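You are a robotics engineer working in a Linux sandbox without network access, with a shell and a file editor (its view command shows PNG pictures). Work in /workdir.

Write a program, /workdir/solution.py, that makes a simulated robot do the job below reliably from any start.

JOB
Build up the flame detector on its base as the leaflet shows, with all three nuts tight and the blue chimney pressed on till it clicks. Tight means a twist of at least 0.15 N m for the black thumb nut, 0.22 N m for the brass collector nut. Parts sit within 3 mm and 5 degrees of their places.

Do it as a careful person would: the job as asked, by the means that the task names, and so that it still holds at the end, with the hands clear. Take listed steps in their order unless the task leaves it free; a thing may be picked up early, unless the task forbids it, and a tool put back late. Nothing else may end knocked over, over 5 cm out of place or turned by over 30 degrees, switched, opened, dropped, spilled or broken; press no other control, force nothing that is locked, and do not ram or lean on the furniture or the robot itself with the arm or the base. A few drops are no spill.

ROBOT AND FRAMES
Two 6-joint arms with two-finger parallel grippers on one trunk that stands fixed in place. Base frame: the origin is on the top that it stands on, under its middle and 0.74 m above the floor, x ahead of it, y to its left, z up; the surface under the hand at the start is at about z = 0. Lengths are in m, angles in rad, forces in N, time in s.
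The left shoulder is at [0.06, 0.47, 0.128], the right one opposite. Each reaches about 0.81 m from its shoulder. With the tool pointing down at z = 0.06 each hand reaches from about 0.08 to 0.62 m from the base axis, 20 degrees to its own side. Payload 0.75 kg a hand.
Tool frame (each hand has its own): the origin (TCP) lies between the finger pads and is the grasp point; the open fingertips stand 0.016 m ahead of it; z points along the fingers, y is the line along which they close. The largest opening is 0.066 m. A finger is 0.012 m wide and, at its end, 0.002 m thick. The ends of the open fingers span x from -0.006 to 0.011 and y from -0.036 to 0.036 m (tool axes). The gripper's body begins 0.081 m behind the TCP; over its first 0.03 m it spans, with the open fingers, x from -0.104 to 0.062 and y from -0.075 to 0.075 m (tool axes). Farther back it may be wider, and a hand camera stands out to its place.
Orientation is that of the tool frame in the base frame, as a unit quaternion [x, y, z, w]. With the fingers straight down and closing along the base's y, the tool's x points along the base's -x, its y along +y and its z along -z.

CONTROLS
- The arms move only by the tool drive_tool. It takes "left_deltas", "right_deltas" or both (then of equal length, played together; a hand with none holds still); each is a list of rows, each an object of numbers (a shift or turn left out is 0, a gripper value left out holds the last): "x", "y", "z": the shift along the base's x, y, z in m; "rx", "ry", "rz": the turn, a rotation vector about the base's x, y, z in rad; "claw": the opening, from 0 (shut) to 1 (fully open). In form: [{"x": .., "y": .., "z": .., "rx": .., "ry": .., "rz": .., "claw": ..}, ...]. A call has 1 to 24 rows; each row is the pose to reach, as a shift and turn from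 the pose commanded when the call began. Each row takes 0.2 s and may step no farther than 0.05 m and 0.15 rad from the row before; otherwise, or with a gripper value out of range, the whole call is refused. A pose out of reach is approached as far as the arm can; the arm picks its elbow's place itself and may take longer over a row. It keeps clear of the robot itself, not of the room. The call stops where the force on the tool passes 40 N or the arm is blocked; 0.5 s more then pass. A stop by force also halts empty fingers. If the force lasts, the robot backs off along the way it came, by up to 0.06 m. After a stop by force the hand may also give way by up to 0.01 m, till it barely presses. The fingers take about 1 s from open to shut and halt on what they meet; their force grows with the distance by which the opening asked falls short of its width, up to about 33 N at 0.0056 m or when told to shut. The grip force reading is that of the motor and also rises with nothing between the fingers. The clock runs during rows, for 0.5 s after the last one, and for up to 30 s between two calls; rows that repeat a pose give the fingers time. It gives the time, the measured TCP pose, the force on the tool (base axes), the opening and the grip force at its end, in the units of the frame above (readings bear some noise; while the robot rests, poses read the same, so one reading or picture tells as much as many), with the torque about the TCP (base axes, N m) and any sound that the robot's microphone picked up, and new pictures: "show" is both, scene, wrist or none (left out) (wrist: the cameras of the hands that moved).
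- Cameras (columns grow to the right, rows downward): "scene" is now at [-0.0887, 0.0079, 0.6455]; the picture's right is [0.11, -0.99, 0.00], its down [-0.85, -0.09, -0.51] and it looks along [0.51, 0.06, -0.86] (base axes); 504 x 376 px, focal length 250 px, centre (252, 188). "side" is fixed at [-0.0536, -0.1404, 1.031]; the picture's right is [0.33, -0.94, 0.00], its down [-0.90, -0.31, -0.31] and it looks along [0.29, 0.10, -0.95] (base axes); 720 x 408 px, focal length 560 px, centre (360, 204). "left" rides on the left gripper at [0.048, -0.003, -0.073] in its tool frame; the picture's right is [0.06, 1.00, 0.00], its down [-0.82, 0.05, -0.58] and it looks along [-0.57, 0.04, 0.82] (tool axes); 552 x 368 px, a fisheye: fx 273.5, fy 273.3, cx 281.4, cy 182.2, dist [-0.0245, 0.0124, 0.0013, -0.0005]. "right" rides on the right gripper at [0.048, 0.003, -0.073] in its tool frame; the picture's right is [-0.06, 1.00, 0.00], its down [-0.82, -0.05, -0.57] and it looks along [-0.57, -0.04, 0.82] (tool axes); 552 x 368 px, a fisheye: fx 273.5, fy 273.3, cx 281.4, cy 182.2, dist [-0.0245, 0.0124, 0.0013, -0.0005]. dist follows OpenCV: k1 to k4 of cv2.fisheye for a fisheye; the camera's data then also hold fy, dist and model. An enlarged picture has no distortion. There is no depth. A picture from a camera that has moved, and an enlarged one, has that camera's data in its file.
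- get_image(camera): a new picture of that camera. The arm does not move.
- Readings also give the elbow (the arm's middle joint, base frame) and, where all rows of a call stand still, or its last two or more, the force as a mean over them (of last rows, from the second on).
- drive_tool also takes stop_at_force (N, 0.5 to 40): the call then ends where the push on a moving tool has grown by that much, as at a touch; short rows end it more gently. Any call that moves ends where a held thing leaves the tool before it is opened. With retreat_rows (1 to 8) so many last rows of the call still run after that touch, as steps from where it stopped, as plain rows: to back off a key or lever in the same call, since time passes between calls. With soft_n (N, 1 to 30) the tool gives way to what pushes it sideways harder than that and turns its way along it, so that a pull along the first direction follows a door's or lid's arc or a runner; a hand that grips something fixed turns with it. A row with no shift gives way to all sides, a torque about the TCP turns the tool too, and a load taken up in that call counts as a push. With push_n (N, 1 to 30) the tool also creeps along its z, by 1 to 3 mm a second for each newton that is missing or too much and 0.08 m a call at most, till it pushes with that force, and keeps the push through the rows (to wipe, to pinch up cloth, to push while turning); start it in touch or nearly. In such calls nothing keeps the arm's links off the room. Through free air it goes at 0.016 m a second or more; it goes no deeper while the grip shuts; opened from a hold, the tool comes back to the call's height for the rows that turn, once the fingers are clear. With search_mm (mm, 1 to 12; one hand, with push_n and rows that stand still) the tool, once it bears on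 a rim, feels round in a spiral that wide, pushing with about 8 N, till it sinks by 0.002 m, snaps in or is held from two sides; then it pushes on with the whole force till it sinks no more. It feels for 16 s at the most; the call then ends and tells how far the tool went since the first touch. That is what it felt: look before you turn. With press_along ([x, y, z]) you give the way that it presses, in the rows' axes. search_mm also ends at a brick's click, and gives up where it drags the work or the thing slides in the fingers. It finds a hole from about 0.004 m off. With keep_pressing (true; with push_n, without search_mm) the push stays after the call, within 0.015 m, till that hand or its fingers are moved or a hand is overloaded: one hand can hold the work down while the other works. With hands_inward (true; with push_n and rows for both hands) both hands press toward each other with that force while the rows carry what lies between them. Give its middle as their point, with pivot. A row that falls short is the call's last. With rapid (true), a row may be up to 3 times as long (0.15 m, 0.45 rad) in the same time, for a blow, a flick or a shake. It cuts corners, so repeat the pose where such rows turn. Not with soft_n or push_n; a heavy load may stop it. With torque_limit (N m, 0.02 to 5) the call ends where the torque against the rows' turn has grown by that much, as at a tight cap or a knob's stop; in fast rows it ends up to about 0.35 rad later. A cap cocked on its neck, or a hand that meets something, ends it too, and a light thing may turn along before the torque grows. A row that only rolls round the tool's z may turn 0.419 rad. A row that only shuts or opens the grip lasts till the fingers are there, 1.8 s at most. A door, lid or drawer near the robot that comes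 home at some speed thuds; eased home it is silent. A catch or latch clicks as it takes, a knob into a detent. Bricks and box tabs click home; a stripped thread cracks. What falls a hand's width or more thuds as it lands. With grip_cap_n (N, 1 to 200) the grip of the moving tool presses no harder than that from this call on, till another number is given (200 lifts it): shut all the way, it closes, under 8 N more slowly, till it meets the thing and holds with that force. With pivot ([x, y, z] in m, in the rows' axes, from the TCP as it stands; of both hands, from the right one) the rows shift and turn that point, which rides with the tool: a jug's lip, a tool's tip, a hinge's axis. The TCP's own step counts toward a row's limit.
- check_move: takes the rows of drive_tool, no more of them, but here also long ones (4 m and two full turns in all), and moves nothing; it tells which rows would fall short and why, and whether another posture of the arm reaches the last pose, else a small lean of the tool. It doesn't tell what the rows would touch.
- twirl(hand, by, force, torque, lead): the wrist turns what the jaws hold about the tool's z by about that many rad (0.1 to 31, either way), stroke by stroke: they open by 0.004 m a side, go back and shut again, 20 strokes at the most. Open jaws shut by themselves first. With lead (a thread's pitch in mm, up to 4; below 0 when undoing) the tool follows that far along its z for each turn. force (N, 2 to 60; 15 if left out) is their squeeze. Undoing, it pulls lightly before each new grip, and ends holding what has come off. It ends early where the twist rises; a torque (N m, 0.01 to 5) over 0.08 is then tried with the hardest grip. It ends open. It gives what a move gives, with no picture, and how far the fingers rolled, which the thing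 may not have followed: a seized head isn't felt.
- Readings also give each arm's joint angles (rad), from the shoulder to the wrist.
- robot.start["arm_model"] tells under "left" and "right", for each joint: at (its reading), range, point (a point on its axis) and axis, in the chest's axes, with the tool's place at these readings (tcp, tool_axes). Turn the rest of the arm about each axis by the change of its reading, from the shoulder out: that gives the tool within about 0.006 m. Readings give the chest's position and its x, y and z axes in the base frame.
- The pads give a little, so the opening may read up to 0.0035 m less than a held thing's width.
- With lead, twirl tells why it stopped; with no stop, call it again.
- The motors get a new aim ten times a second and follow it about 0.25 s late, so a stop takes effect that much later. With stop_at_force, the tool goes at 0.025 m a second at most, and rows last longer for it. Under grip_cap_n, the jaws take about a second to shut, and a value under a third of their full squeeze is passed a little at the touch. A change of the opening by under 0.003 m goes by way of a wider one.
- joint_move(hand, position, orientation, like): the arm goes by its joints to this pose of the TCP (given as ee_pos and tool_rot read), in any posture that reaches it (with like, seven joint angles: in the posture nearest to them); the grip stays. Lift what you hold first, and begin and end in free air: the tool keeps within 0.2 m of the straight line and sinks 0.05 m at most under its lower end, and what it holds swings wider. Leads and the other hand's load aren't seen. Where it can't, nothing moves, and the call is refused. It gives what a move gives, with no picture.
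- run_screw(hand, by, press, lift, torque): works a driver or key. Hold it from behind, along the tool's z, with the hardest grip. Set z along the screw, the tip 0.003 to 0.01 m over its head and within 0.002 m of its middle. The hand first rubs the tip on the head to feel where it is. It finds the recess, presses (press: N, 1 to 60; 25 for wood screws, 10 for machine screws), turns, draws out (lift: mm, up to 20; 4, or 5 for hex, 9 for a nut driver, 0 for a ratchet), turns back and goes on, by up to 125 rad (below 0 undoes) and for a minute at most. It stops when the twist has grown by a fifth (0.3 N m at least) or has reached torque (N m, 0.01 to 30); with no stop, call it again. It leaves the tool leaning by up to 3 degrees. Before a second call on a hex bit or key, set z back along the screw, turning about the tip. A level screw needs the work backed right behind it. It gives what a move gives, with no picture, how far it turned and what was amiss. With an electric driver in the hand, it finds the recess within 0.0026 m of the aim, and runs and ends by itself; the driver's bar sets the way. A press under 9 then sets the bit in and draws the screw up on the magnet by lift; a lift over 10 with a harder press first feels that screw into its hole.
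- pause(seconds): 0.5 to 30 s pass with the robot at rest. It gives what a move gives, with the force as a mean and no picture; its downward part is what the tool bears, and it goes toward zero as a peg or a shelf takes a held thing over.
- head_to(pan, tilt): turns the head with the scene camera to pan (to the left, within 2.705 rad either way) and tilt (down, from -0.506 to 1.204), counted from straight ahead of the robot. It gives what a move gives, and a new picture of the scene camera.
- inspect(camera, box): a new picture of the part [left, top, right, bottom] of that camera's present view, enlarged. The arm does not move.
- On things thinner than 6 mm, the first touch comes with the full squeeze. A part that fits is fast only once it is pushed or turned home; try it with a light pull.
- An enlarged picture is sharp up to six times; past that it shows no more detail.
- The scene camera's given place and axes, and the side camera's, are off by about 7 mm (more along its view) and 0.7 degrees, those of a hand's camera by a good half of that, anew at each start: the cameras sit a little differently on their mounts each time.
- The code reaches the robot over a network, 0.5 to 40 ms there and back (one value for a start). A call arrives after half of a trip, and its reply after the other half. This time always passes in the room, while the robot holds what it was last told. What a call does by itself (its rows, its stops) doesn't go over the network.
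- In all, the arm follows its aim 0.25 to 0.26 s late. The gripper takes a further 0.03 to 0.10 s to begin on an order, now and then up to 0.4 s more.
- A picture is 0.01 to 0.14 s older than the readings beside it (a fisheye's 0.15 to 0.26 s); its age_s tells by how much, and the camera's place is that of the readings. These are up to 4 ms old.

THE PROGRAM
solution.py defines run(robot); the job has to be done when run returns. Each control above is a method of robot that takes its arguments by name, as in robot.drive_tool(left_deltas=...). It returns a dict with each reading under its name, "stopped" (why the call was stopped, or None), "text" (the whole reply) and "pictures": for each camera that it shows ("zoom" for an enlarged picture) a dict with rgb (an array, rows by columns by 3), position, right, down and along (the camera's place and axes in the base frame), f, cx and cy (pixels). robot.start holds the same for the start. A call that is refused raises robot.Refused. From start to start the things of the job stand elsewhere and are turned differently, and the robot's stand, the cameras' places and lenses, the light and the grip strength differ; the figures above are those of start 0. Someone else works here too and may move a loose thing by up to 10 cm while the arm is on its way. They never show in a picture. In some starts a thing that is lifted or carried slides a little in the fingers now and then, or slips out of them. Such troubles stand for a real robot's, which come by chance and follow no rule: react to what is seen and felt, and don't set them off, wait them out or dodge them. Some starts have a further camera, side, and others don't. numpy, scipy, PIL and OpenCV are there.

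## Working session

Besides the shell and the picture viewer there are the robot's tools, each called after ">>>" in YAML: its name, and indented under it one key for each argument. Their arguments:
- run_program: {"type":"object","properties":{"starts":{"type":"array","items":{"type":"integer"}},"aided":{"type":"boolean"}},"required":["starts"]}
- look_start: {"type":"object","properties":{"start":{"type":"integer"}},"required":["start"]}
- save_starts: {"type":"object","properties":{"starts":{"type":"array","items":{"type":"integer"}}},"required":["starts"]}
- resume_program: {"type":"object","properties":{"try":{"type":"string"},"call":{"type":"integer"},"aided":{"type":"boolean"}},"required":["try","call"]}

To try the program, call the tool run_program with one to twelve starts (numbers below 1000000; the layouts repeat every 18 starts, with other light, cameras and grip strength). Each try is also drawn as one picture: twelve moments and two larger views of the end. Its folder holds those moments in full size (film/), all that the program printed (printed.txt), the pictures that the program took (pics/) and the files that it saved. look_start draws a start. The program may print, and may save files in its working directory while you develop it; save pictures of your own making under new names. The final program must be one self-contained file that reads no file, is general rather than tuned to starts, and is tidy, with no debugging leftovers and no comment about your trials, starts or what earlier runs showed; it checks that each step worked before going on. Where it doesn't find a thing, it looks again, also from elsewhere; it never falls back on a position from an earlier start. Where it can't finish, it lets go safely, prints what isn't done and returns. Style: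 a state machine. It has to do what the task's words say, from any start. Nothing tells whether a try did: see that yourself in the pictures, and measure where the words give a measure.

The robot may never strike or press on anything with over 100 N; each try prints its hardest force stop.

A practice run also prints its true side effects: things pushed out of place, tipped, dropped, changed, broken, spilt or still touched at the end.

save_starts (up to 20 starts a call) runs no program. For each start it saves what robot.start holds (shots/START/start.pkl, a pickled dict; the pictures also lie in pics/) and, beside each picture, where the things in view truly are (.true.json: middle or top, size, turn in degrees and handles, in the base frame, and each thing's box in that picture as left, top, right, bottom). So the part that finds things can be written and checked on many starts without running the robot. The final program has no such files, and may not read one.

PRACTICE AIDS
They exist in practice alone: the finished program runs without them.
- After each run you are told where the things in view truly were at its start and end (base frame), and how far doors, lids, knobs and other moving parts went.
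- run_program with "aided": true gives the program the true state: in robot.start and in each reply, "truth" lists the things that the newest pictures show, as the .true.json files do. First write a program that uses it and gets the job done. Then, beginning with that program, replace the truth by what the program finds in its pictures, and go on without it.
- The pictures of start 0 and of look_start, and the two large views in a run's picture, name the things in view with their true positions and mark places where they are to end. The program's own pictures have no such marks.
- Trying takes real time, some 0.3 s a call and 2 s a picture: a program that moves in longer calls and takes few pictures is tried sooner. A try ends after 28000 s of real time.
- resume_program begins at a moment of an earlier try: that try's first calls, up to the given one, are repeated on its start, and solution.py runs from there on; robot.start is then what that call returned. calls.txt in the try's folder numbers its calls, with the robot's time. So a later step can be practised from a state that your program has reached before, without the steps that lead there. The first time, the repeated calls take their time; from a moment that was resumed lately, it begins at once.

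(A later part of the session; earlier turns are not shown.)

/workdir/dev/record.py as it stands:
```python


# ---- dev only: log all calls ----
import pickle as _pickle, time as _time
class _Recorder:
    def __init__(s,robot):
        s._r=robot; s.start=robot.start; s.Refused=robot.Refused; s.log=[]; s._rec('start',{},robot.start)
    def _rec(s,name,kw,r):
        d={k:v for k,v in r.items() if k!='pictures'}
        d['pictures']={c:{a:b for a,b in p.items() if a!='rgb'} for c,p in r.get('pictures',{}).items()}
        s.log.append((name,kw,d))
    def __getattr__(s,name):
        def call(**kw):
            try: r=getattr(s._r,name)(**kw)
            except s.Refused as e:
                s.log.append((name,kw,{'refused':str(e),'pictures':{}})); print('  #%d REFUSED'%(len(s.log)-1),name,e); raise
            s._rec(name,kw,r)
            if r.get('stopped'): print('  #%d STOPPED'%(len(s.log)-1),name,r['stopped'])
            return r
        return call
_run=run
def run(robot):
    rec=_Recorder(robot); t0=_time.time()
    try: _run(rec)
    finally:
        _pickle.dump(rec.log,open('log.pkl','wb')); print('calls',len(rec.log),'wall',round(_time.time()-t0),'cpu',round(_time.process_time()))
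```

```bash
cd /workdir; cut -c1-170 runs/009_start3/printed.txt | grep -v -E '^offsets|^  at grasp' | sed -n '1,150p'
```

```text
fingers 0.8894740889644227 [ 1.4  -2.69 -4.48]
6 base left 0.73 [-6.75 -4.21  4.61] [-2.68  4.65  5.32]
8 base left 0.78 [-0.06  0.66 -0.98] [0.   0.01 0.09]
10 base left 0.68 [ 0.52  0.33 -1.05] [-0.06 -1.02  0.06]
13 base left 0.76 [0.27 0.25 0.22] [ 0.07 -0.33 -0.06]
16 jet 0.41 [  3.01  -0.09 -10.49] [ 0.34  2.44 -4.97]
18 jet 0.4 [-1.62 -1.31  2.89] [-0.29 -0.98 -0.51]
  shut 8.9 [-0.42 -0.58  0.15]
23 held jet 0.57 p [ 2.32 -0.34 33.53] axis [-0.25  1.54] change [ 1.21  1.35 -4.3 ] [-0.08 -0.39 -1.54] w 8.9
26 base left 0.76 [-0.7   0.51 -0.72] [-0.23  0.33  0.05]
28 held jet 0.52 p [ 2.51 -0.34 33.18] axis [-0.21  1.4 ] change [ 0.18  0.   -0.35] [-0.14 -0.02 -0.97] w 8.9
29 base left 0.76 [-0.59  0.25 -0.48] [-0.28  0.32  0.07]
  aligned [-0.38  0.76 -0.92] [ 0.14  0.05 -0.01]
33   lowered 46 [-0.26  0.33  0.2 ] [-0.02  0.01  0.05] [-0.3 -1.7  2.2] 8.9
      ([205, 11, 72], -42.0, 0) []
34   lowered 40 [-0.42  0.51 -0.97] [ 0.15  0.02 -0.05] [ 0.4 -1.7  1.9] 8.9
      ([205, 11, 67], -42.0, 1) []
35   lowered 29 [-0.56  0.78 -2.15] [0.29 0.18 0.21] [ 0.4 -3.2 11.4] 8.9
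      ([205, 11, 58], -42.0, 1) []
36 in jet 0.44 p [ 2.36 -0.24 33.87] axis [-0.57  1.3 ] change [-0.15  0.1   0.69] [-0.1   0.34  1.2 ] w 8.9
40 base left 0.8 [-0.92  0.49 -0.41] [-0.09  0.52 -0.03]
41 CHECK jet 0.43 [ 1.21 -1.48 -4.05] [ 0.16 -0.42 45.61]
44 gasket 0.87 [ 0.36 -0.14  2.14] [0.02 0.15 0.19]
46 gasket 0.85 [-0.13 -0.44 -0.3 ] [-0.08  0.11 -0.03]
  shut 45.8 [ 0.53 -1.04  2.78]
51 held gasket 0.76 p [-0.3   0.05 10.81] axis [ 0.45 -0.38] change [-0.21 -0.48  0.59] [-0.25 -0.18  0.05] w 45.8
54 base left 0.68 [-0.29 -0.11  0.08] [-0.04  0.41 -0.04]
56 held gasket 0.79 p [-0.22  0.1  10.56] axis [ 0.35 -0.29] change [ 0.09  0.04 -0.25] [0.1  0.1  0.02] w 45.8
57 base left 0.68 [-0.03 -0.09 -1.  ] [-0.03  0.39  0.01]
  aligned [-0.95 -0.45 -0.38] [-0.15 -0.12 -0.01]
61   lowered 53 [-0.29  0.2   0.33] [ 0.11  0.1  -0.  ] [-1.1 -0.8  1.7] 45.8
      ([206, 10, 57], -90.0, 1) []
62   lowered 45 [-0.18 -0.09 -1.56] [0.04 0.16 0.06] [-0.6  0.1  7. ] 45.6
      ([206, 10, 51], -90.0, 1) []
63 in gasket 0.69 p [-0.24  0.15 10.16] axis [ 0.97 -1.16] change [-0.03  0.05 -0.4 ] [-0.87 -0.62 -0.16] w 45.6
67 base left 0.67 [-0.68  0.38 -0.12] [0.09 0.43 0.07]
68 CHECK gasket 0.84 [ 0.09 -0.29 -0.16] [-0.34 -0.32  0.05]
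71 housing 0.74 [-2.6  -1.99  1.73] [-0.19 -0.41  0.29]
73 housing 0.02 [1.84 5.13 2.23] [-0.17 -0.   -2.48]
  shut 0.0 [-0.92 -0.15  0.95]
79 held housing 0.22 p [-1.56 -3.22 49.4 ] axis [1.92 5.02] change [-3.46 -3.61 -1.64] [ 4.94 -2.   -0.87] w 0.0
82 base left 0.62 [-1.27 -0.21  0.59] [-0.17  1.94  0.11]
84 held housing 0.45 p [-0.38 -0.09 50.81] axis [2.66 5.59] change [1.18 3.14 1.41] [ 0.56 -0.76  0.19] w 0.0
85 base left 0.6 [-0.42  0.49 -3.12] [0.03 0.32 0.32]
  aligned [ 0.24  0.09 -0.18] [ 0.15 -0.08  0.15]
88   lowered 53 [-0.96 -0.54  0.63] [-0.18  0.27 -0.06] [-0.8  0.8  2. ] 0.0
      ([59, 157, 26], 98.0, 0) []
89   lowered 46 [ 0.43 -0.34  2.06] [-0.07 -0.09 -0.05] [ 1.  -1.4  2.5] 0.0
      ([59, 157, 26], 98.0, 0) []
90   lowered 41 [-0.17 -0.03 -2.13] [ 0.04 -0.06 -0.04] [ 0.8 -0.4  2.3] 0.0
      ([59, 157, 26], 98.0, 0) []
91 in housing 0.52 p [-0.13 -0.54 50.77] axis [2.92 6.01] change [ 0.24 -0.45 -0.03] [ 0.41 -0.29  0.25] w 0.0
95 base left 0.74 [ 0.39  0.06 -0.1 ] [-0.33  0.14  0.1 ]
96 CHECK housing 0.33 [ 2.21 13.27  2.1 ] [ 0.84 -0.56 -0.07]
fingers 0.897478822779355 [1.81 1.27 0.63]
102 base right 0.45 [2.25 5.63 0.47] [ 1.58 -1.76  0.99]
104 base right 0.53 [ 5.81  3.4  -0.22] [ 0.29 -2.41  0.15]
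106 base right 0.46 [-0.96 -0.22 -2.94] [-0.46  1.05  0.06]
109 base right 0.49 [ 1.47  0.11 -3.44] [-0.6  -0.89 -0.05]
112 thumb 0.59 [-0.54  0.54 -1.47] [-0.51 -0.15  0.13]
114 thumb 0.51 [-0.62  0.31  0.79] [-0.18  0.37 -0.4 ]
  shut 21.1 [0.51 0.58 0.7 ]
119 held thumb 0.55 p [-0.54 -0.11 21.21] axis [-0.34 -0.  ] change [-0.04  0.1  -0.09] [-0.47 -0.36  0.  ] w 21.1
122 base right 0.53 [-0.4  -0.07 -1.02] [0.03 0.23 0.03]
124 held thumb 0.56 p [-0.56 -0.15 21.23] axis [-0.41  0.12] change [-0.02 -0.04  0.03] [ 0.12  0.07 -0.  ] w 21.1
125 base right 0.5 [-0.54  0.45 -1.61] [-0.12  0.06  0.12]
  aligned [ 2.69 -0.21 -1.18] [-0.1  -0.25  0.03]
129   lowered 55 [ 1.15 -0.39 -0.45] [ 0.09 -0.06 -0.15] [-0.9 -0.7  5.9] 21.1
      ([213, -39, 65], 138.0, 0) []
130   lowered 52 [ 1.25 -0.4  -3.45] [ 0.09 -0.06 -0.15] [-1.2 -2.  13.1] 21.1
      ([213, -39, 65], 138.0, 0) []
131 in thumb 0.53 p [-0.32 -0.2  21.38] axis [-1.11  0.43] change [ 0.25 -0.05  0.15] [ 0.31  0.71 -0.  ] w 21.1
133 0 232.0 nut ([213, -39, 65], 61.0, 0) base ([205, 9, 30], -90.0) d [ 0.22  0.05 -0.36] F [-0.7 -3.9  5.6] M 0.01 w 21.3 11.6 []
134 1 235.9 nut ([213, -39, 65], -16.0, 0) base ([205, 9, 30], -90.0) d [-0.51 -1.15 -4.92] F [-1.  -1.9 -0.3] M 0.01 w 20.9 8.6 []
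135 2 239.8 nut ([213, -39, 64], -97.0, 0) base ([205, 9, 30], -90.0) d [-0.63 -1.23 -7.08] F [-0.3  3.4  1.7] M 0.02 w 21.1 9.0 []
136 3 243.6 nut ([213, -39, 64], -176.0, 0) base ([205, 9, 30], -90.0) d [-1.56 -2.71 -8.84] F [-1.6 -1.   5.1] M 0.07 w 20.6 9.8 []
137 4 247.5 nut ([213, -39, 64], 108.0, 0) base ([205, 9, 30], -90.0) d [-0.11 -0.62 -9.27] F [-0.1  3.4  1.7] M -0.02 w 20.7 8.0 []
138 5 251.2 nut ([212, -39, 64], 34.0, 0) base ([205, 9, 30], -90.0) d [-1.86 -2.8  -9.63] F [-1.1 -0.9  4.7] M 0.02 w 20.6 9.8 []
139 6 255.1 nut ([212, -39, 63], -42.0, 0) base ([205, 9, 30], -90.0) d [-0.51 -0.91 -9.85] F [-0.2  3.4  0.2] M -0.01 w 20.7 8.0 []
140 7 259.0 nut ([212, -39, 63], -115.0, 0) base ([204, 9, 30], -90.0) d [ -2.37  -3.6  -10.92] F [-1.8 -1.   1.5] M -0.01 w 20.5 7.7 []
141 8 262.9 nut ([212, -39, 63], 168.0, 0) base ([204, 9, 30], -90.0) d [ -0.41  -1.11 -10.76] F [-0.1  5.   0.1] M 0.02 w 20.8 8.8 []
142 9 266.5 nut ([212, -39, 63], 94.0, 0) base ([204, 9, 30], -90.0) d [ -1.75  -3.01 -11.44] F [-1.5 -0.6  5.3] M -0.01 w 20.8 8.0 []
143 10 270.6 nut ([212, -39, 63], 19.0, 0) base ([204, 9, 30], -90.0) d [ -0.61  -0.92 -10.96] F [0.1 3.9 2.9] M -0.04 w 20.8 8.8 []
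144 11 274.4 nut ([212, -39, 62], -56.0, 0) base ([204, 9, 30], -90.0) d [ -2.15  -3.31 -11.64] F [-2.  -0.5  5.9] M -0.03 w 20.6 9.5 []
145 12 278.3 nut ([212, -39, 62], -131.0, 0) base ([204, 9, 30], -90.0) d [ -0.71  -1.11 -11.06] F [0.8 3.1 2.2] M 0.01 w 21.0 9.1 []
146 13 282.2 nut ([212, -39, 62], 146.0, 0) base ([204, 9, 30], -90.0) d [ -1.23  -2.1  -11.33] F [-0.7  2.9  4.4] M -0.02 w 21.5 8.1 []
147 14 286.1 nut ([212, -39, 62], 78.0, 0) base ([204, 9, 30], -90.0) d [ -0.61  -1.03 -10.58] F [0.8 2.2 4.2] M -0.01 w 20.8 8.8 []
148 15 290.0 nut ([212, -39, 62], 1.0, 0) base ([204, 9, 30], -90.0) d [ -1.74  -2.8  -11.93] F [-0.4  0.9  3.4] M 0.02 w 21.3 7.7 []
149 16 293.9 nut ([212, -39, 61], -71.0, 0) base ([204, 9, 30], -90.0) d [ -0.6   -1.02 -11.76] F [0.4 3.2 4.4] M -0.02 w 20.9 8.8 []
150 17 297.8 nut ([212, -39, 61], -149.0, 0) base ([204, 9, 30], -90.0) d [ -1.85  -2.91 -12.44] F [-1.   0.6  3.7] M -0.02 w 20.7 9.2 []
151 18 302.1 nut ([212, -39, 61], 139.0, 0) base ([204, 9, 30], -91.0) d [ -0.81  -1.33 -12.27] F [0.9 2.7 5. ] M 0.03 w 20.7 8.6 []
152 19 305.9 nut ([212, -39, 61], 64.0, 0) base ([204, 9, 30], -91.0) d [ -2.26  -3.39 -13.11] F [-2.4 -2.7  2.8] M 0.02 w 20.6 8.5 []
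153 20 310.1 nut ([212, -39, 61], -12.0, 0) base ([204, 9, 30], -91.0) d [ -0.92  -1.11 -12.84] F [0.6 2.  1.4] M -0.01 w 20.7 8.2 []
154 21 314.5 nut ([212, -39, 60], -73.0, 0) base ([204, 9, 30], -91.0) d [ -0.59  -0.72 -13.66] F [ 1.4  3.9 -0.9] M 0.04 w 20.6 9.3 []
155 22 318.8 nut ([212, -39, 60], -155.0, 0) base ([204, 9, 30], -91.0) d [ -1.41  -2.21 -13.65] F [-0.9  0.8  1.1] M 0.05 w 21.3 8.0 []
156 23 322.9 nut ([212, -39, 60], 138.0, 0) base ([204, 9, 30], -91.0) d [ -1.21  -1.72 -13.05] F [-0.1  2.2  1.3] M 0.04 w 20.5 8.5 []
157 24 327.2 nut ([212, -39, 60], 77.0, 0) base ([204, 9, 30], -91.0) d [ -0.98  -1.35 -14.2 ] F [1.  4.  3.9] M 0.04 w 20.4 9.3 []
158 25 331.4 nut ([212, -39, 60], 3.0, 0) base ([204, 9, 30], -91.0) d [ -2.25  -3.39 -13.91] F [-2.7 -2.6  1.5] M 0.01 w 20.5 9.3 []
159 26 335.3 nut ([212, -39, 59], -72.0, 0) base ([204, 9, 30], -91.0) d [ -0.88  -1.12 -13.77] F [0.9 3.6 0.8] M -0.02 w 20.5 8.7 []
160 27 339.6 nut ([212, -39, 59], -146.0, 0) base ([204, 9, 30], -91.0) d [ -2.44  -3.6  -14.23] F [-2.1 -1.8  6.1] M 0.01 w 20.4 10.0 []
161 28 343.4 nut ([212, -39, 59], 148.0, 0) base ([204, 9, 30], -91.0) d [ -1.52  -2.53 -14.66] F [-1.1 -0.7  4.9] M 0.08 w 21.3 9.5 []
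162 29 347.8 nut ([212, -39, 59], 143.0, 0) base ([204, 9, 30], -91.0) d [ -1.29  -2.14 -16.18] F [0.8 3.9 0.2] M 0.12 w 19.4 9.7 []
163 30 351.9 nut ([212, -39, 59], 142.0, 0) base ([204, 9, 30], -91.0) d [ -0.98  -1.42 -15.26] F [0.5 1.9 0.1] M 0.08 w 21.3 8.8 []
166 grip 357.2 nut ([212, -39, 59], 142.0, 0) base ([204, 9, 30], -91.0) d [  1.36  -2.5  -13.23] F [-0.5 -3.1  0. ] M 0.0 w 20.5 32.3 []
  #167 STOPPED drive_tool stopped in row 4 (right hand): the torque grew by the amount asked; the commanded pose is now the measured one
167 ('tight', 0.15, np.float64(136.1)) 358.7 nut ([212, -39, 59], 142.0, 0) base ([204, 9, 30], -91.0) d [  1.45  -2.71 -13.13] F [-0.6 -0.2 -0.3] M -0.03 w 20.5 33.1 ['s
168 grip 359.7 nut ([212, -39, 59], 142.0, 0) base ([204, 9, 30], -91.0) d [  1.45  -2.71 -13.13] F [-0.4 -1.4  0.9] M -0.03 w 20.4 32.8 []
  #169 STOPPED drive_tool stopped in row 18 (right hand): the torque grew by the amount asked; the commanded pose is now the measured one
169 ('tight', 0.25, np.float64(118.9)) 366.9 nut ([212, -39, 59], 137.0, 0) base ([204, 9, 30], -91.0) d [  0.66  -2.57 -13.2 ] F [-0.6 -1.6  0.2] M 0.03 w 20.4 33.2 ['st
170 grip 367.8 nut ([212, -39, 59], 137.0, 0) base ([204, 9, 30], -91.0) d [  0.66  -2.57 -13.2 ] F [ 0.1 -0.6  0.4] M -0.02 w 20.4 33.4 []
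  #171 STOPPED drive_tool stopped in row 14 (right hand): the torque grew by the amount asked; the commanded pose is now the measured one
171 ('tight', 0.35, np.float64(106.8)) 372.8 nut ([212, -39, 59], 137.0, 0) base ([204, 9, 30], -91.0) d [  0.81  -4.39 -12.91] F [-0.5 -0.3  0.3] M -0.02 w 20.2 33.0 ['s
172 open 373.9 nut ([212, -39, 59], 137.0, 0) base ([204, 9, 30], -91.0) d [  0.41  -4.49 -12.81] F [-1.  -2.3 -1.3] M 0.0 w 33.8 0.0 []
176 base right 0.49 [-1.4   0.09 -2.6 ] [-0.48 -0.05 -0.41]
177 CHECK thumb 0.49 [ 0.37 -0.55  2.77] [-0.24 -0.4   0.07]
180 insulator 0.74 [-2.24 -0.06  0.96] [-0.43 -0.34 -0.04]
182 insulator 0.69 [-0.29  0.47  0.23] [-0.01  0.25 -0.11]
  shut 20.099999999999998 [-0.13  0.13  0.44]
188 held insulator 0.6 p [ 0.11 -0.09 22.49] axis [-0.14  0.34] change [-0.03 -0.1  -0.07] [-0.09 -0.1  -0.  ] w 20.099999999999998
191 base right 0.44 [-0.03 -1.28  1.36] [-0.16 -0.12 -0.9 ]
193 held insulator 0.59 p [ 0.18 -0.08 22.4 ] axis [-0.26  0.37] change [ 0.07  0.01 -0.09] [0.03 0.12 0.  ] w 20.099999999999998
194 base right 0.49 [-0.06 -1.12  1.47] [-0.15 -0.07 -0.79]
  aligned [-0.39 -0.08  0.63] [ 0.3   0.03 -0.11]
196   lowered 92 [-0.3  -0.01 -0.47] [ 0.3   0.03 -0.07] [0.3 1.  0.9] 20.099999999999998
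      ([205, 9, 102], -156.0, 0) []
197   lowered 87 [-0.13  0.06  0.93] [ 0.05 -0.   -0.03] [1.5 1.5 1.4] 20.099999999999998
      ([205, 9, 95], -156.0, 0) []
198 in insulator 0.58 p [ 0.16 -0.08 22.43] axis [-0.24  0.38] change [-0.02 -0.    0.02] [ 0.01 -0.02 -0.  ] w 20.099999999999998
202 base right 0.47 [-0.02 -1.21  1.28] [-0.1  -0.12 -0.84]
203 CHECK insulator 0.07 [-1.01 -7.31  1.02] [ 0.4   2.49 -0.01]
205 tube 0.55 [ 0.64  0.29 -1.11] [-0.21 -0.41 -0.05]
207 tube 0.5 [0.24 0.63 0.45] [ 0.88 -0.79  0.59]
  shut 10.399999999999999 [ 0.98 -0.03 -0.08]
212 held tube 0.48 p [-0.44  0.38 59.38] axis [-0.89 -0.74] change [0.57 1.98 0.33] [-1.52  2.29 -0.01] w 10.399999999999999
214 base right 0.36 [ 0.82 -1.6   1.61] [-0.28 -0.52 -0.89]
216 held tube 0.52 p [-0.37  0.27 59.39] axis [-1.03 -0.45] change [ 0.07 -0.11  0.01] [ 0.29  0.14 -0.01] w 10.399999999999999
217 base right 0.35 [ 0.38 -1.76  1.66] [-0.27 -0.42 -0.97]
  aligned [-0.14 -0.65 -3.17] [-0.34  0.3   0.09]
221   lowered 97 [ 2.2  -0.73  0.45] [ 0.06 -0.26  0.14] [ 0.4 -0.3  1.6] 10.399999999999999
      ([201, 8, 135], 107.0, 1) []
222   lowered 85 [1.48 0.29 4.35] [ 0.57 -0.17 -0.34] [0.4 0.8 0.5] 10.399999999999999
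      ([202, 7, 119], 107.0, 0) []
223   lowered 62 [-0.22 -0.15 -2.92] [-0.08 -0.06 -0.06] [0.6 1.8 1.5] 10.399999999999999
      ([205, 7, 103], 107.0, 1) []
224 in tube 0.49 p [-0.51  0.05 59.61] axis [-0.93 -0.32] change [-0.14 -0.22  0.22] [ 0.13 -0.1  -0.  ] w 10.399999999999999
228 base right 0.48 [ 0.03 -1.34  1.53] [-0.18 -0.23 -0.84]
229 CHECK tube 0.6 [ 0.99  0.75 -3.92] [ 1.41 -0.42  0.05]
231 insulator 0.71 [-0.61  2.16  1.88] [ 0.28 -0.14 -0.  ]
233 insulator 0.61 [-0.3   0.26  0.18] [-0.03  0.07  0.02]
  shut 20.5 [ 0.72 -0.55  0.98]
```

```bash
cd /workdir; cut -c1-170 runs/009_start21/printed.txt | grep -v -E '^offsets|^  at grasp| base ' | sed -n '1,110p'
```

```text
fingers 0.9434148401066831 [ 3.04 -1.73 -5.61]
15 jet 0.46 [ 2.16  0.64 -7.72] [ 1.01  0.88 54.6 ]
17 jet 0.43 [-0.8  -0.65  3.04] [ 0.07 -0.58  0.77]
  shut 8.8 [-0.71 -1.34 -0.17]
22 held jet 0.51 p [ 0.88  0.76 36.22] axis [ 0.04 -1.46] change [ 0.3   2.14 -1.95] [-1.73 -0.79 -0.89] w 8.8
27 held jet 0.51 p [ 0.93  0.69 36.37] axis [-0.22 -1.24] change [ 0.06 -0.07  0.14] [0.22 0.26 0.08] w 8.8
  aligned [-1.37 -0.22 -0.68] [ 0.22 -0.17 -0.23]
32   lowered 46 [-1.84 -1.22  0.16] [-0.22 -0.02 -0.09] [-0.9  0.5  4.6] 8.8
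      ([206, 13, 72], -41.0, 0) []
33   lowered 40 [-2.54  1.3  -5.57] [ 0.49  0.19 -0.32] [ 1.3  0.7 10.6] 8.8
      ([207, 11, 72], -41.0, 5) []
34   lowered 29 [-0.12  1.64  0.66] [0.56 0.39 0.1 ] [ 1.7 -2.3 13.9] 8.8
      ([205, 10, 56], -38.0, 1) []
35 in jet 0.28 p [-1.53 -0.62 36.8 ] axis [2.6  1.14] change [-2.46 -1.31  0.43] [ 2.39 -2.82 -0.32] w 8.8
40 CHECK jet 0.46 [ 0.3  -1.45 -3.56] [ 0.59 -0.19  3.95]
43 gasket 0.9 [-0.29 -0.87  2.15] [-0.26 -0.25  0.26]
45 gasket 0.88 [ 0.01 -0.24 -0.42] [ 0.1   0.2  -0.03]
  shut 45.199999999999996 [-0.59 -0.69 -0.65]
50 held gasket 0.78 p [ 0.68  0.01 13.52] axis [0.37 0.13] change [ 0.43  0.61 -0.13] [ 0.09 -0.09 -0.01] w 45.199999999999996
  #51 STOPPED drive_tool stopped in row 13 (left hand): the held thing left the tool; the commanded pose is now the measured one
55 housing 0.72 [-3.54 -1.18  1.82] [0.41 0.09 0.33]
57 housing 0.67 [ 0.35  0.05 -0.39] [-0.01  0.03 -0.09]
  shut 29.2 [-0.91  0.76  1.51]
62 held housing 0.59 p [ 2.13 -0.36 51.71] axis [-2.01  0.99] change [ 0.71 -1.55  1.22] [1.   1.69 0.21] w 29.2
67 held housing 0.64 p [ 2.34 -0.31 51.97] axis [-2.56  0.92] change [0.22 0.06 0.26] [-0.06  0.55  0.14] w 29.2
  aligned [-0.27 -0.39  1.25] [-0.07  0.09  0.39]
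72   lowered 53 [ 0.01  0.11 -2.65] [ 0.24  0.3  -0.19] [-1.   1.9  4.8] 29.2
      ([204, 11, 86], -90.0, 3) []
73   lowered 46 [ 0.73  1.57 -7.76] [ 0.86  0.25 -0.26] [-1.   1.7 14.6] 29.2
      ([204, 10, 86], -90.0, 4) []
74   lowered 41 [ 0.67  1.8  -3.57] [ 0.82 -0.03  0.2 ] [-1.1 -0.8 16. ] 29.3
      ([203, 9, 85], -90.0, 5) []
75 in housing 0.38 p [ 5.   -2.1  45.48] axis [0.57 2.02] change [ 2.66 -1.79 -6.49] [ 1.09 -3.13 -0.3 ] w 29.3
80 CHECK housing 0.33 [ 2.85 11.07  6.47] [ 1.37  4.41 -0.07]
fingers 0.9108585765222846 [4.12 6.2  1.25]
96 thumb 0.53 [ 3.96  0.83 -1.2 ] [-0.13  0.23 -0.  ]
98 thumb 0.42 [-1.63  0.96  0.23] [ 0.61 -0.06 -0.25]
  shut 21.1 [ 1.29 -0.69  0.93]
104 held thumb 0.52 p [-0.96  0.21 21.01] axis [ 1.13 -2.64] change [-0.46  1.51 -0.06] [-2.26 -0.51 -0.02] w 21.1
109 held thumb 0.54 p [-1.04  0.16 21.04] axis [ 1.23 -2.37] change [-0.08 -0.05  0.03] [ 0.28 -0.09  0.01] w 21.1
  aligned [-0.41  0.06  0.07] [ 0.28 -0.05  0.06]
112   lowered 55 [-0.24  0.17 -0.71] [-0.19  0.01  0.05] [1.2 0.4 1.2] 20.799999999999997
      ([217, -44, 68], 135.0, 6) []
113   lowered 52 [-0.26 -0.08 -2.1 ] [-0.3   0.05  0.05] [ 0.3 -1.8  7.7] 20.799999999999997
      ([217, -43, 66], 135.0, 6) []
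114 in thumb 0.53 p [-1.    0.08 20.95] axis [ 1.14 -1.79] change [ 0.03 -0.07 -0.09] [0.58 0.09 0.01] w 20.799999999999997
122 CHECK thumb 0.14 [ 5.88 -2.49 -2.23] [-3.91  0.23 -0.44]
124 insulator 0.75 [ 2.46 -1.94  0.05] [-1.69 -1.83 -0.26]
126 insulator 0.7 [-1.    1.3  -0.28] [ 0.12  0.24 -0.22]
  shut 19.8 [ 0.73 -0.9   1.26]
131 held insulator 0.61 p [-0.39 -0.41 21.57] axis [0.67 2.  ] change [ 0.01  1.66 -0.14] [-0.31 -0.05 -0.01] w 19.8
136 held insulator 0.58 p [-0.43 -0.42 21.67] axis [0.57 2.03] change [-0.03 -0.01  0.09] [0.03 0.1  0.  ] w 19.8
  aligned [ 0.35 -0.15  0.3 ] [-0.35 -0.05 -0.25]
141   lowered 92 [ 0.67  0.6  -1.2 ] [-0.22 -0.23 -0.26] [-0.8 -1.1  5.9] 19.8
      ([206, 6, 103], -154.0, 4) []
142   lowered 87 [ 0.5  -0.58 -5.9 ] [-0.39  0.2   0.01] [-0.8  0.  14. ] 19.8
      ([207, 7, 102], -153.0, 4) []
143 in insulator 0.57 p [ 0.01 -0.42 21.4 ] axis [-1.85  2.44] change [ 0.44  0.   -0.26] [0.42 2.42 0.09] w 19.8
148 CHECK insulator 0.2 [ 0.23 -1.37 -1.62] [ 0.86 -1.24  0.27]
150 tube 0.62 [-0.91 -0.02 -2.35] [-0.17 -0.78 -0.01]
152 tube 0.56 [0.07 0.6  0.78] [ 0.8  -0.88  0.86]
  shut 10.7 [ 1.03 -0.23 -0.67]
158 held tube 0.47 p [-0.5  -0.2  61.31] axis [-0.87 -0.09] change [0.69 1.86 1.68] [-1.17  2.54  0.01] w 10.7
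162 held tube 0.51 p [-0.03 -0.17 59.97] axis [-0.7  -0.09] change [ 0.46  0.03 -1.34] [-0.   -0.17  0.  ] w 10.7
  aligned [-0.64  0.7  -1.99] [-0.09  0.23  0.24]
167   lowered 97 [-1.84 -1.08 -5.77] [-1.    0.29  0.03] [ 0.6  1.9 11.5] 10.7
      ([207, 8, 140], 108.0, 6) []
168   lowered 85 [ -2.43  -1.54 -15.82] [-2.03  0.54 -0.08] [ 2.2  3.6 22.5] 10.7
      ([208, 8, 139], 109.0, 9) []
  #169 STOPPED drive_tool stopped in row 13 (right hand): the force on the tool passed its limit at 40 N (the readings are from after the stop); the commanded pose is now
169   lowered 62 [ -1.91  -2.5  -35.8 ] [-2.66  0.65 -0.04] [0.8 2.5 5.7] 10.7
      ([207, 10, 136], 109.0, 9) ['stopped in row 13 (right hand): the force on the tool passed its limit at 40 N (the readings are from after the stop); the commanded po
170 in tube 0.4 p [ 5.13 -0.74 57.94] axis [-6.42  0.78] change [ 5.16 -0.57 -2.02] [ 0.88  5.74 -0.02] w 10.7
175 CHECK tube 0.26 [-0.93  0.06  3.54] [ 2.48 -0.05  0.02]
177 insulator 0.68 [-0.21 -0.44 -0.77] [ 0.63 -0.11  0.01]
179 insulator 0.59 [-0.6  -0.19  0.63] [0.02 0.03 0.03]
  shut 20.299999999999997 [ 1.13 -0.41  1.04]
184 held insulator 0.6 p [ 0.48 -0.1  21.76] axis [0.21 0.08] change [-0.01  0.99 -0.21] [-0.07  0.13 -0.  ] w 20.299999999999997
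188 held insulator 0.56 p [ 0.57 -0.04 21.51] axis [0.18 0.1 ] change [ 0.09  0.06 -0.25] [0.01 0.03 0.  ] w 20.299999999999997
  aligned [-0.38  0.6  -0.87] [-0.16  0.14 -0.2 ]
193   lowered 125 [ 1.2  -0.4   0.15] [ 0.18 -0.32 -0.16] [1.2 2.3 2.5] 20.299999999999997
      ([205, 10, 133], 47.0, 1) []
194   lowered 115 [ 1.   -0.02  2.08] [ 0.15 -0.07  0.43] [0.6 1.6 2.2] 20.299999999999997
      ([205, 10, 122], 47.0, 1) []
195   lowered 101 [ 1.18  0.02 -0.95] [-0.04 -0.2   0.  ] [0.4 2.  1.6] 20.299999999999997
      ([205, 10, 111], 47.0, 1) []
196 in insulator 0.49 p [ 0.54 -0.02 21.56] axis [ 0.21 -0.04] change [-0.03  0.03  0.05] [-0.14 -0.03 -0.  ] w 20.299999999999997
201 CHECK insulator 0.57 [-0.89  0.12 -1.12] [ 0.13 -0.57  0.  ]
203 brass 0.59 [-1.65 -1.98 -5.36] [-1.46  0.38  0.09]
205 brass 0.49 [-0.27 -0.08  0.77] [-0.01  0.04 -0.05]
  shut 37.1 [2.04 0.65 1.87]
211 held brass 0.55 p [-0.2  -0.32 30.34] axis [-1.06  0.27] change [ 0.5   1.49 -1.77] [-0.19 -0.28  0.  ] w 37.1
  #212 STOPPED drive_tool stopped in row 10 (right hand): the held thing left the tool; the commanded pose is now the measured one
calls 213 wall 524 cpu 19
Traceback (most recent call last):
  File "solution.py", line 840, in run
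    try: _run(rec)
         ~~~~^^^^^
  File "solution.py", line 813, in run
    seat,B=put('brass',j.things('brass')[0],84,104,(100,94,90),free=False)
           ~~~^^^^^^^^^^^^^^^^^^^^^^^^^^^^^^^^^^^^^^^^^^^^^^^^^^^^^^^^^^^^
  File "solution.py", line 794, in put
    seat=at(*xy,z0); held=j.pick(a,kind,t,**kw); held,B,at_z=j.align(a,kind,held,seat,entry)
                                                             ~~~~~~~^^^^^^^^^^^^^^^^^^^^^^^^
  File "solution.py", line 727, in align
    if a.approach(G,via=[pose([*a.tool[:2,3],z],a.tool[:3,:3]),pose([*G[:2,3],z],G[:3,:3])])['stopped']: raise RuntimeError('lost')
```

```bash
cd /workdir && wc -l src/* dev/*.py dev/build.sh && cat dev/build.sh
```

```text
  241 src/a_geometry.py
   42 src/b_parts.py
  200 src/c_vision.py
  153 src/d_arm.py
   22 dev/again.py
   28 dev/armerr.py
   11 dev/armerr2.py
   40 dev/armerr3.py
   19 dev/band.py
   21 dev/data.py
   42 dev/dimfit.py
   39 dev/e1.py
   36 dev/e2.py
   38 dev/e3.py
   79 dev/e4.py
  134 dev/e5.py
  110 dev/e5lib.py
   23 dev/e6.py
   70 dev/e7.py
   20 dev/lag.py
   16 dev/m_base.py
   24 dev/m_base2.py
   27 dev/m_finger.py
   43 dev/m_finger2.py
   50 dev/m_parts.py
   26 dev/record.py
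    9 dev/resume.py
   55 dev/xlib.py
    3 dev/build.sh
 1621 total
#!/bin/bash
# build.sh extra files... : concatenates src (a..d) + extras + recorder
cd /workdir; cat src/a_*.py src/b_*.py src/c_*.py src/d_*.py "$@" dev/record.py > solution.py; python3 -m py_compile solution.py && wc -l solution.py
```

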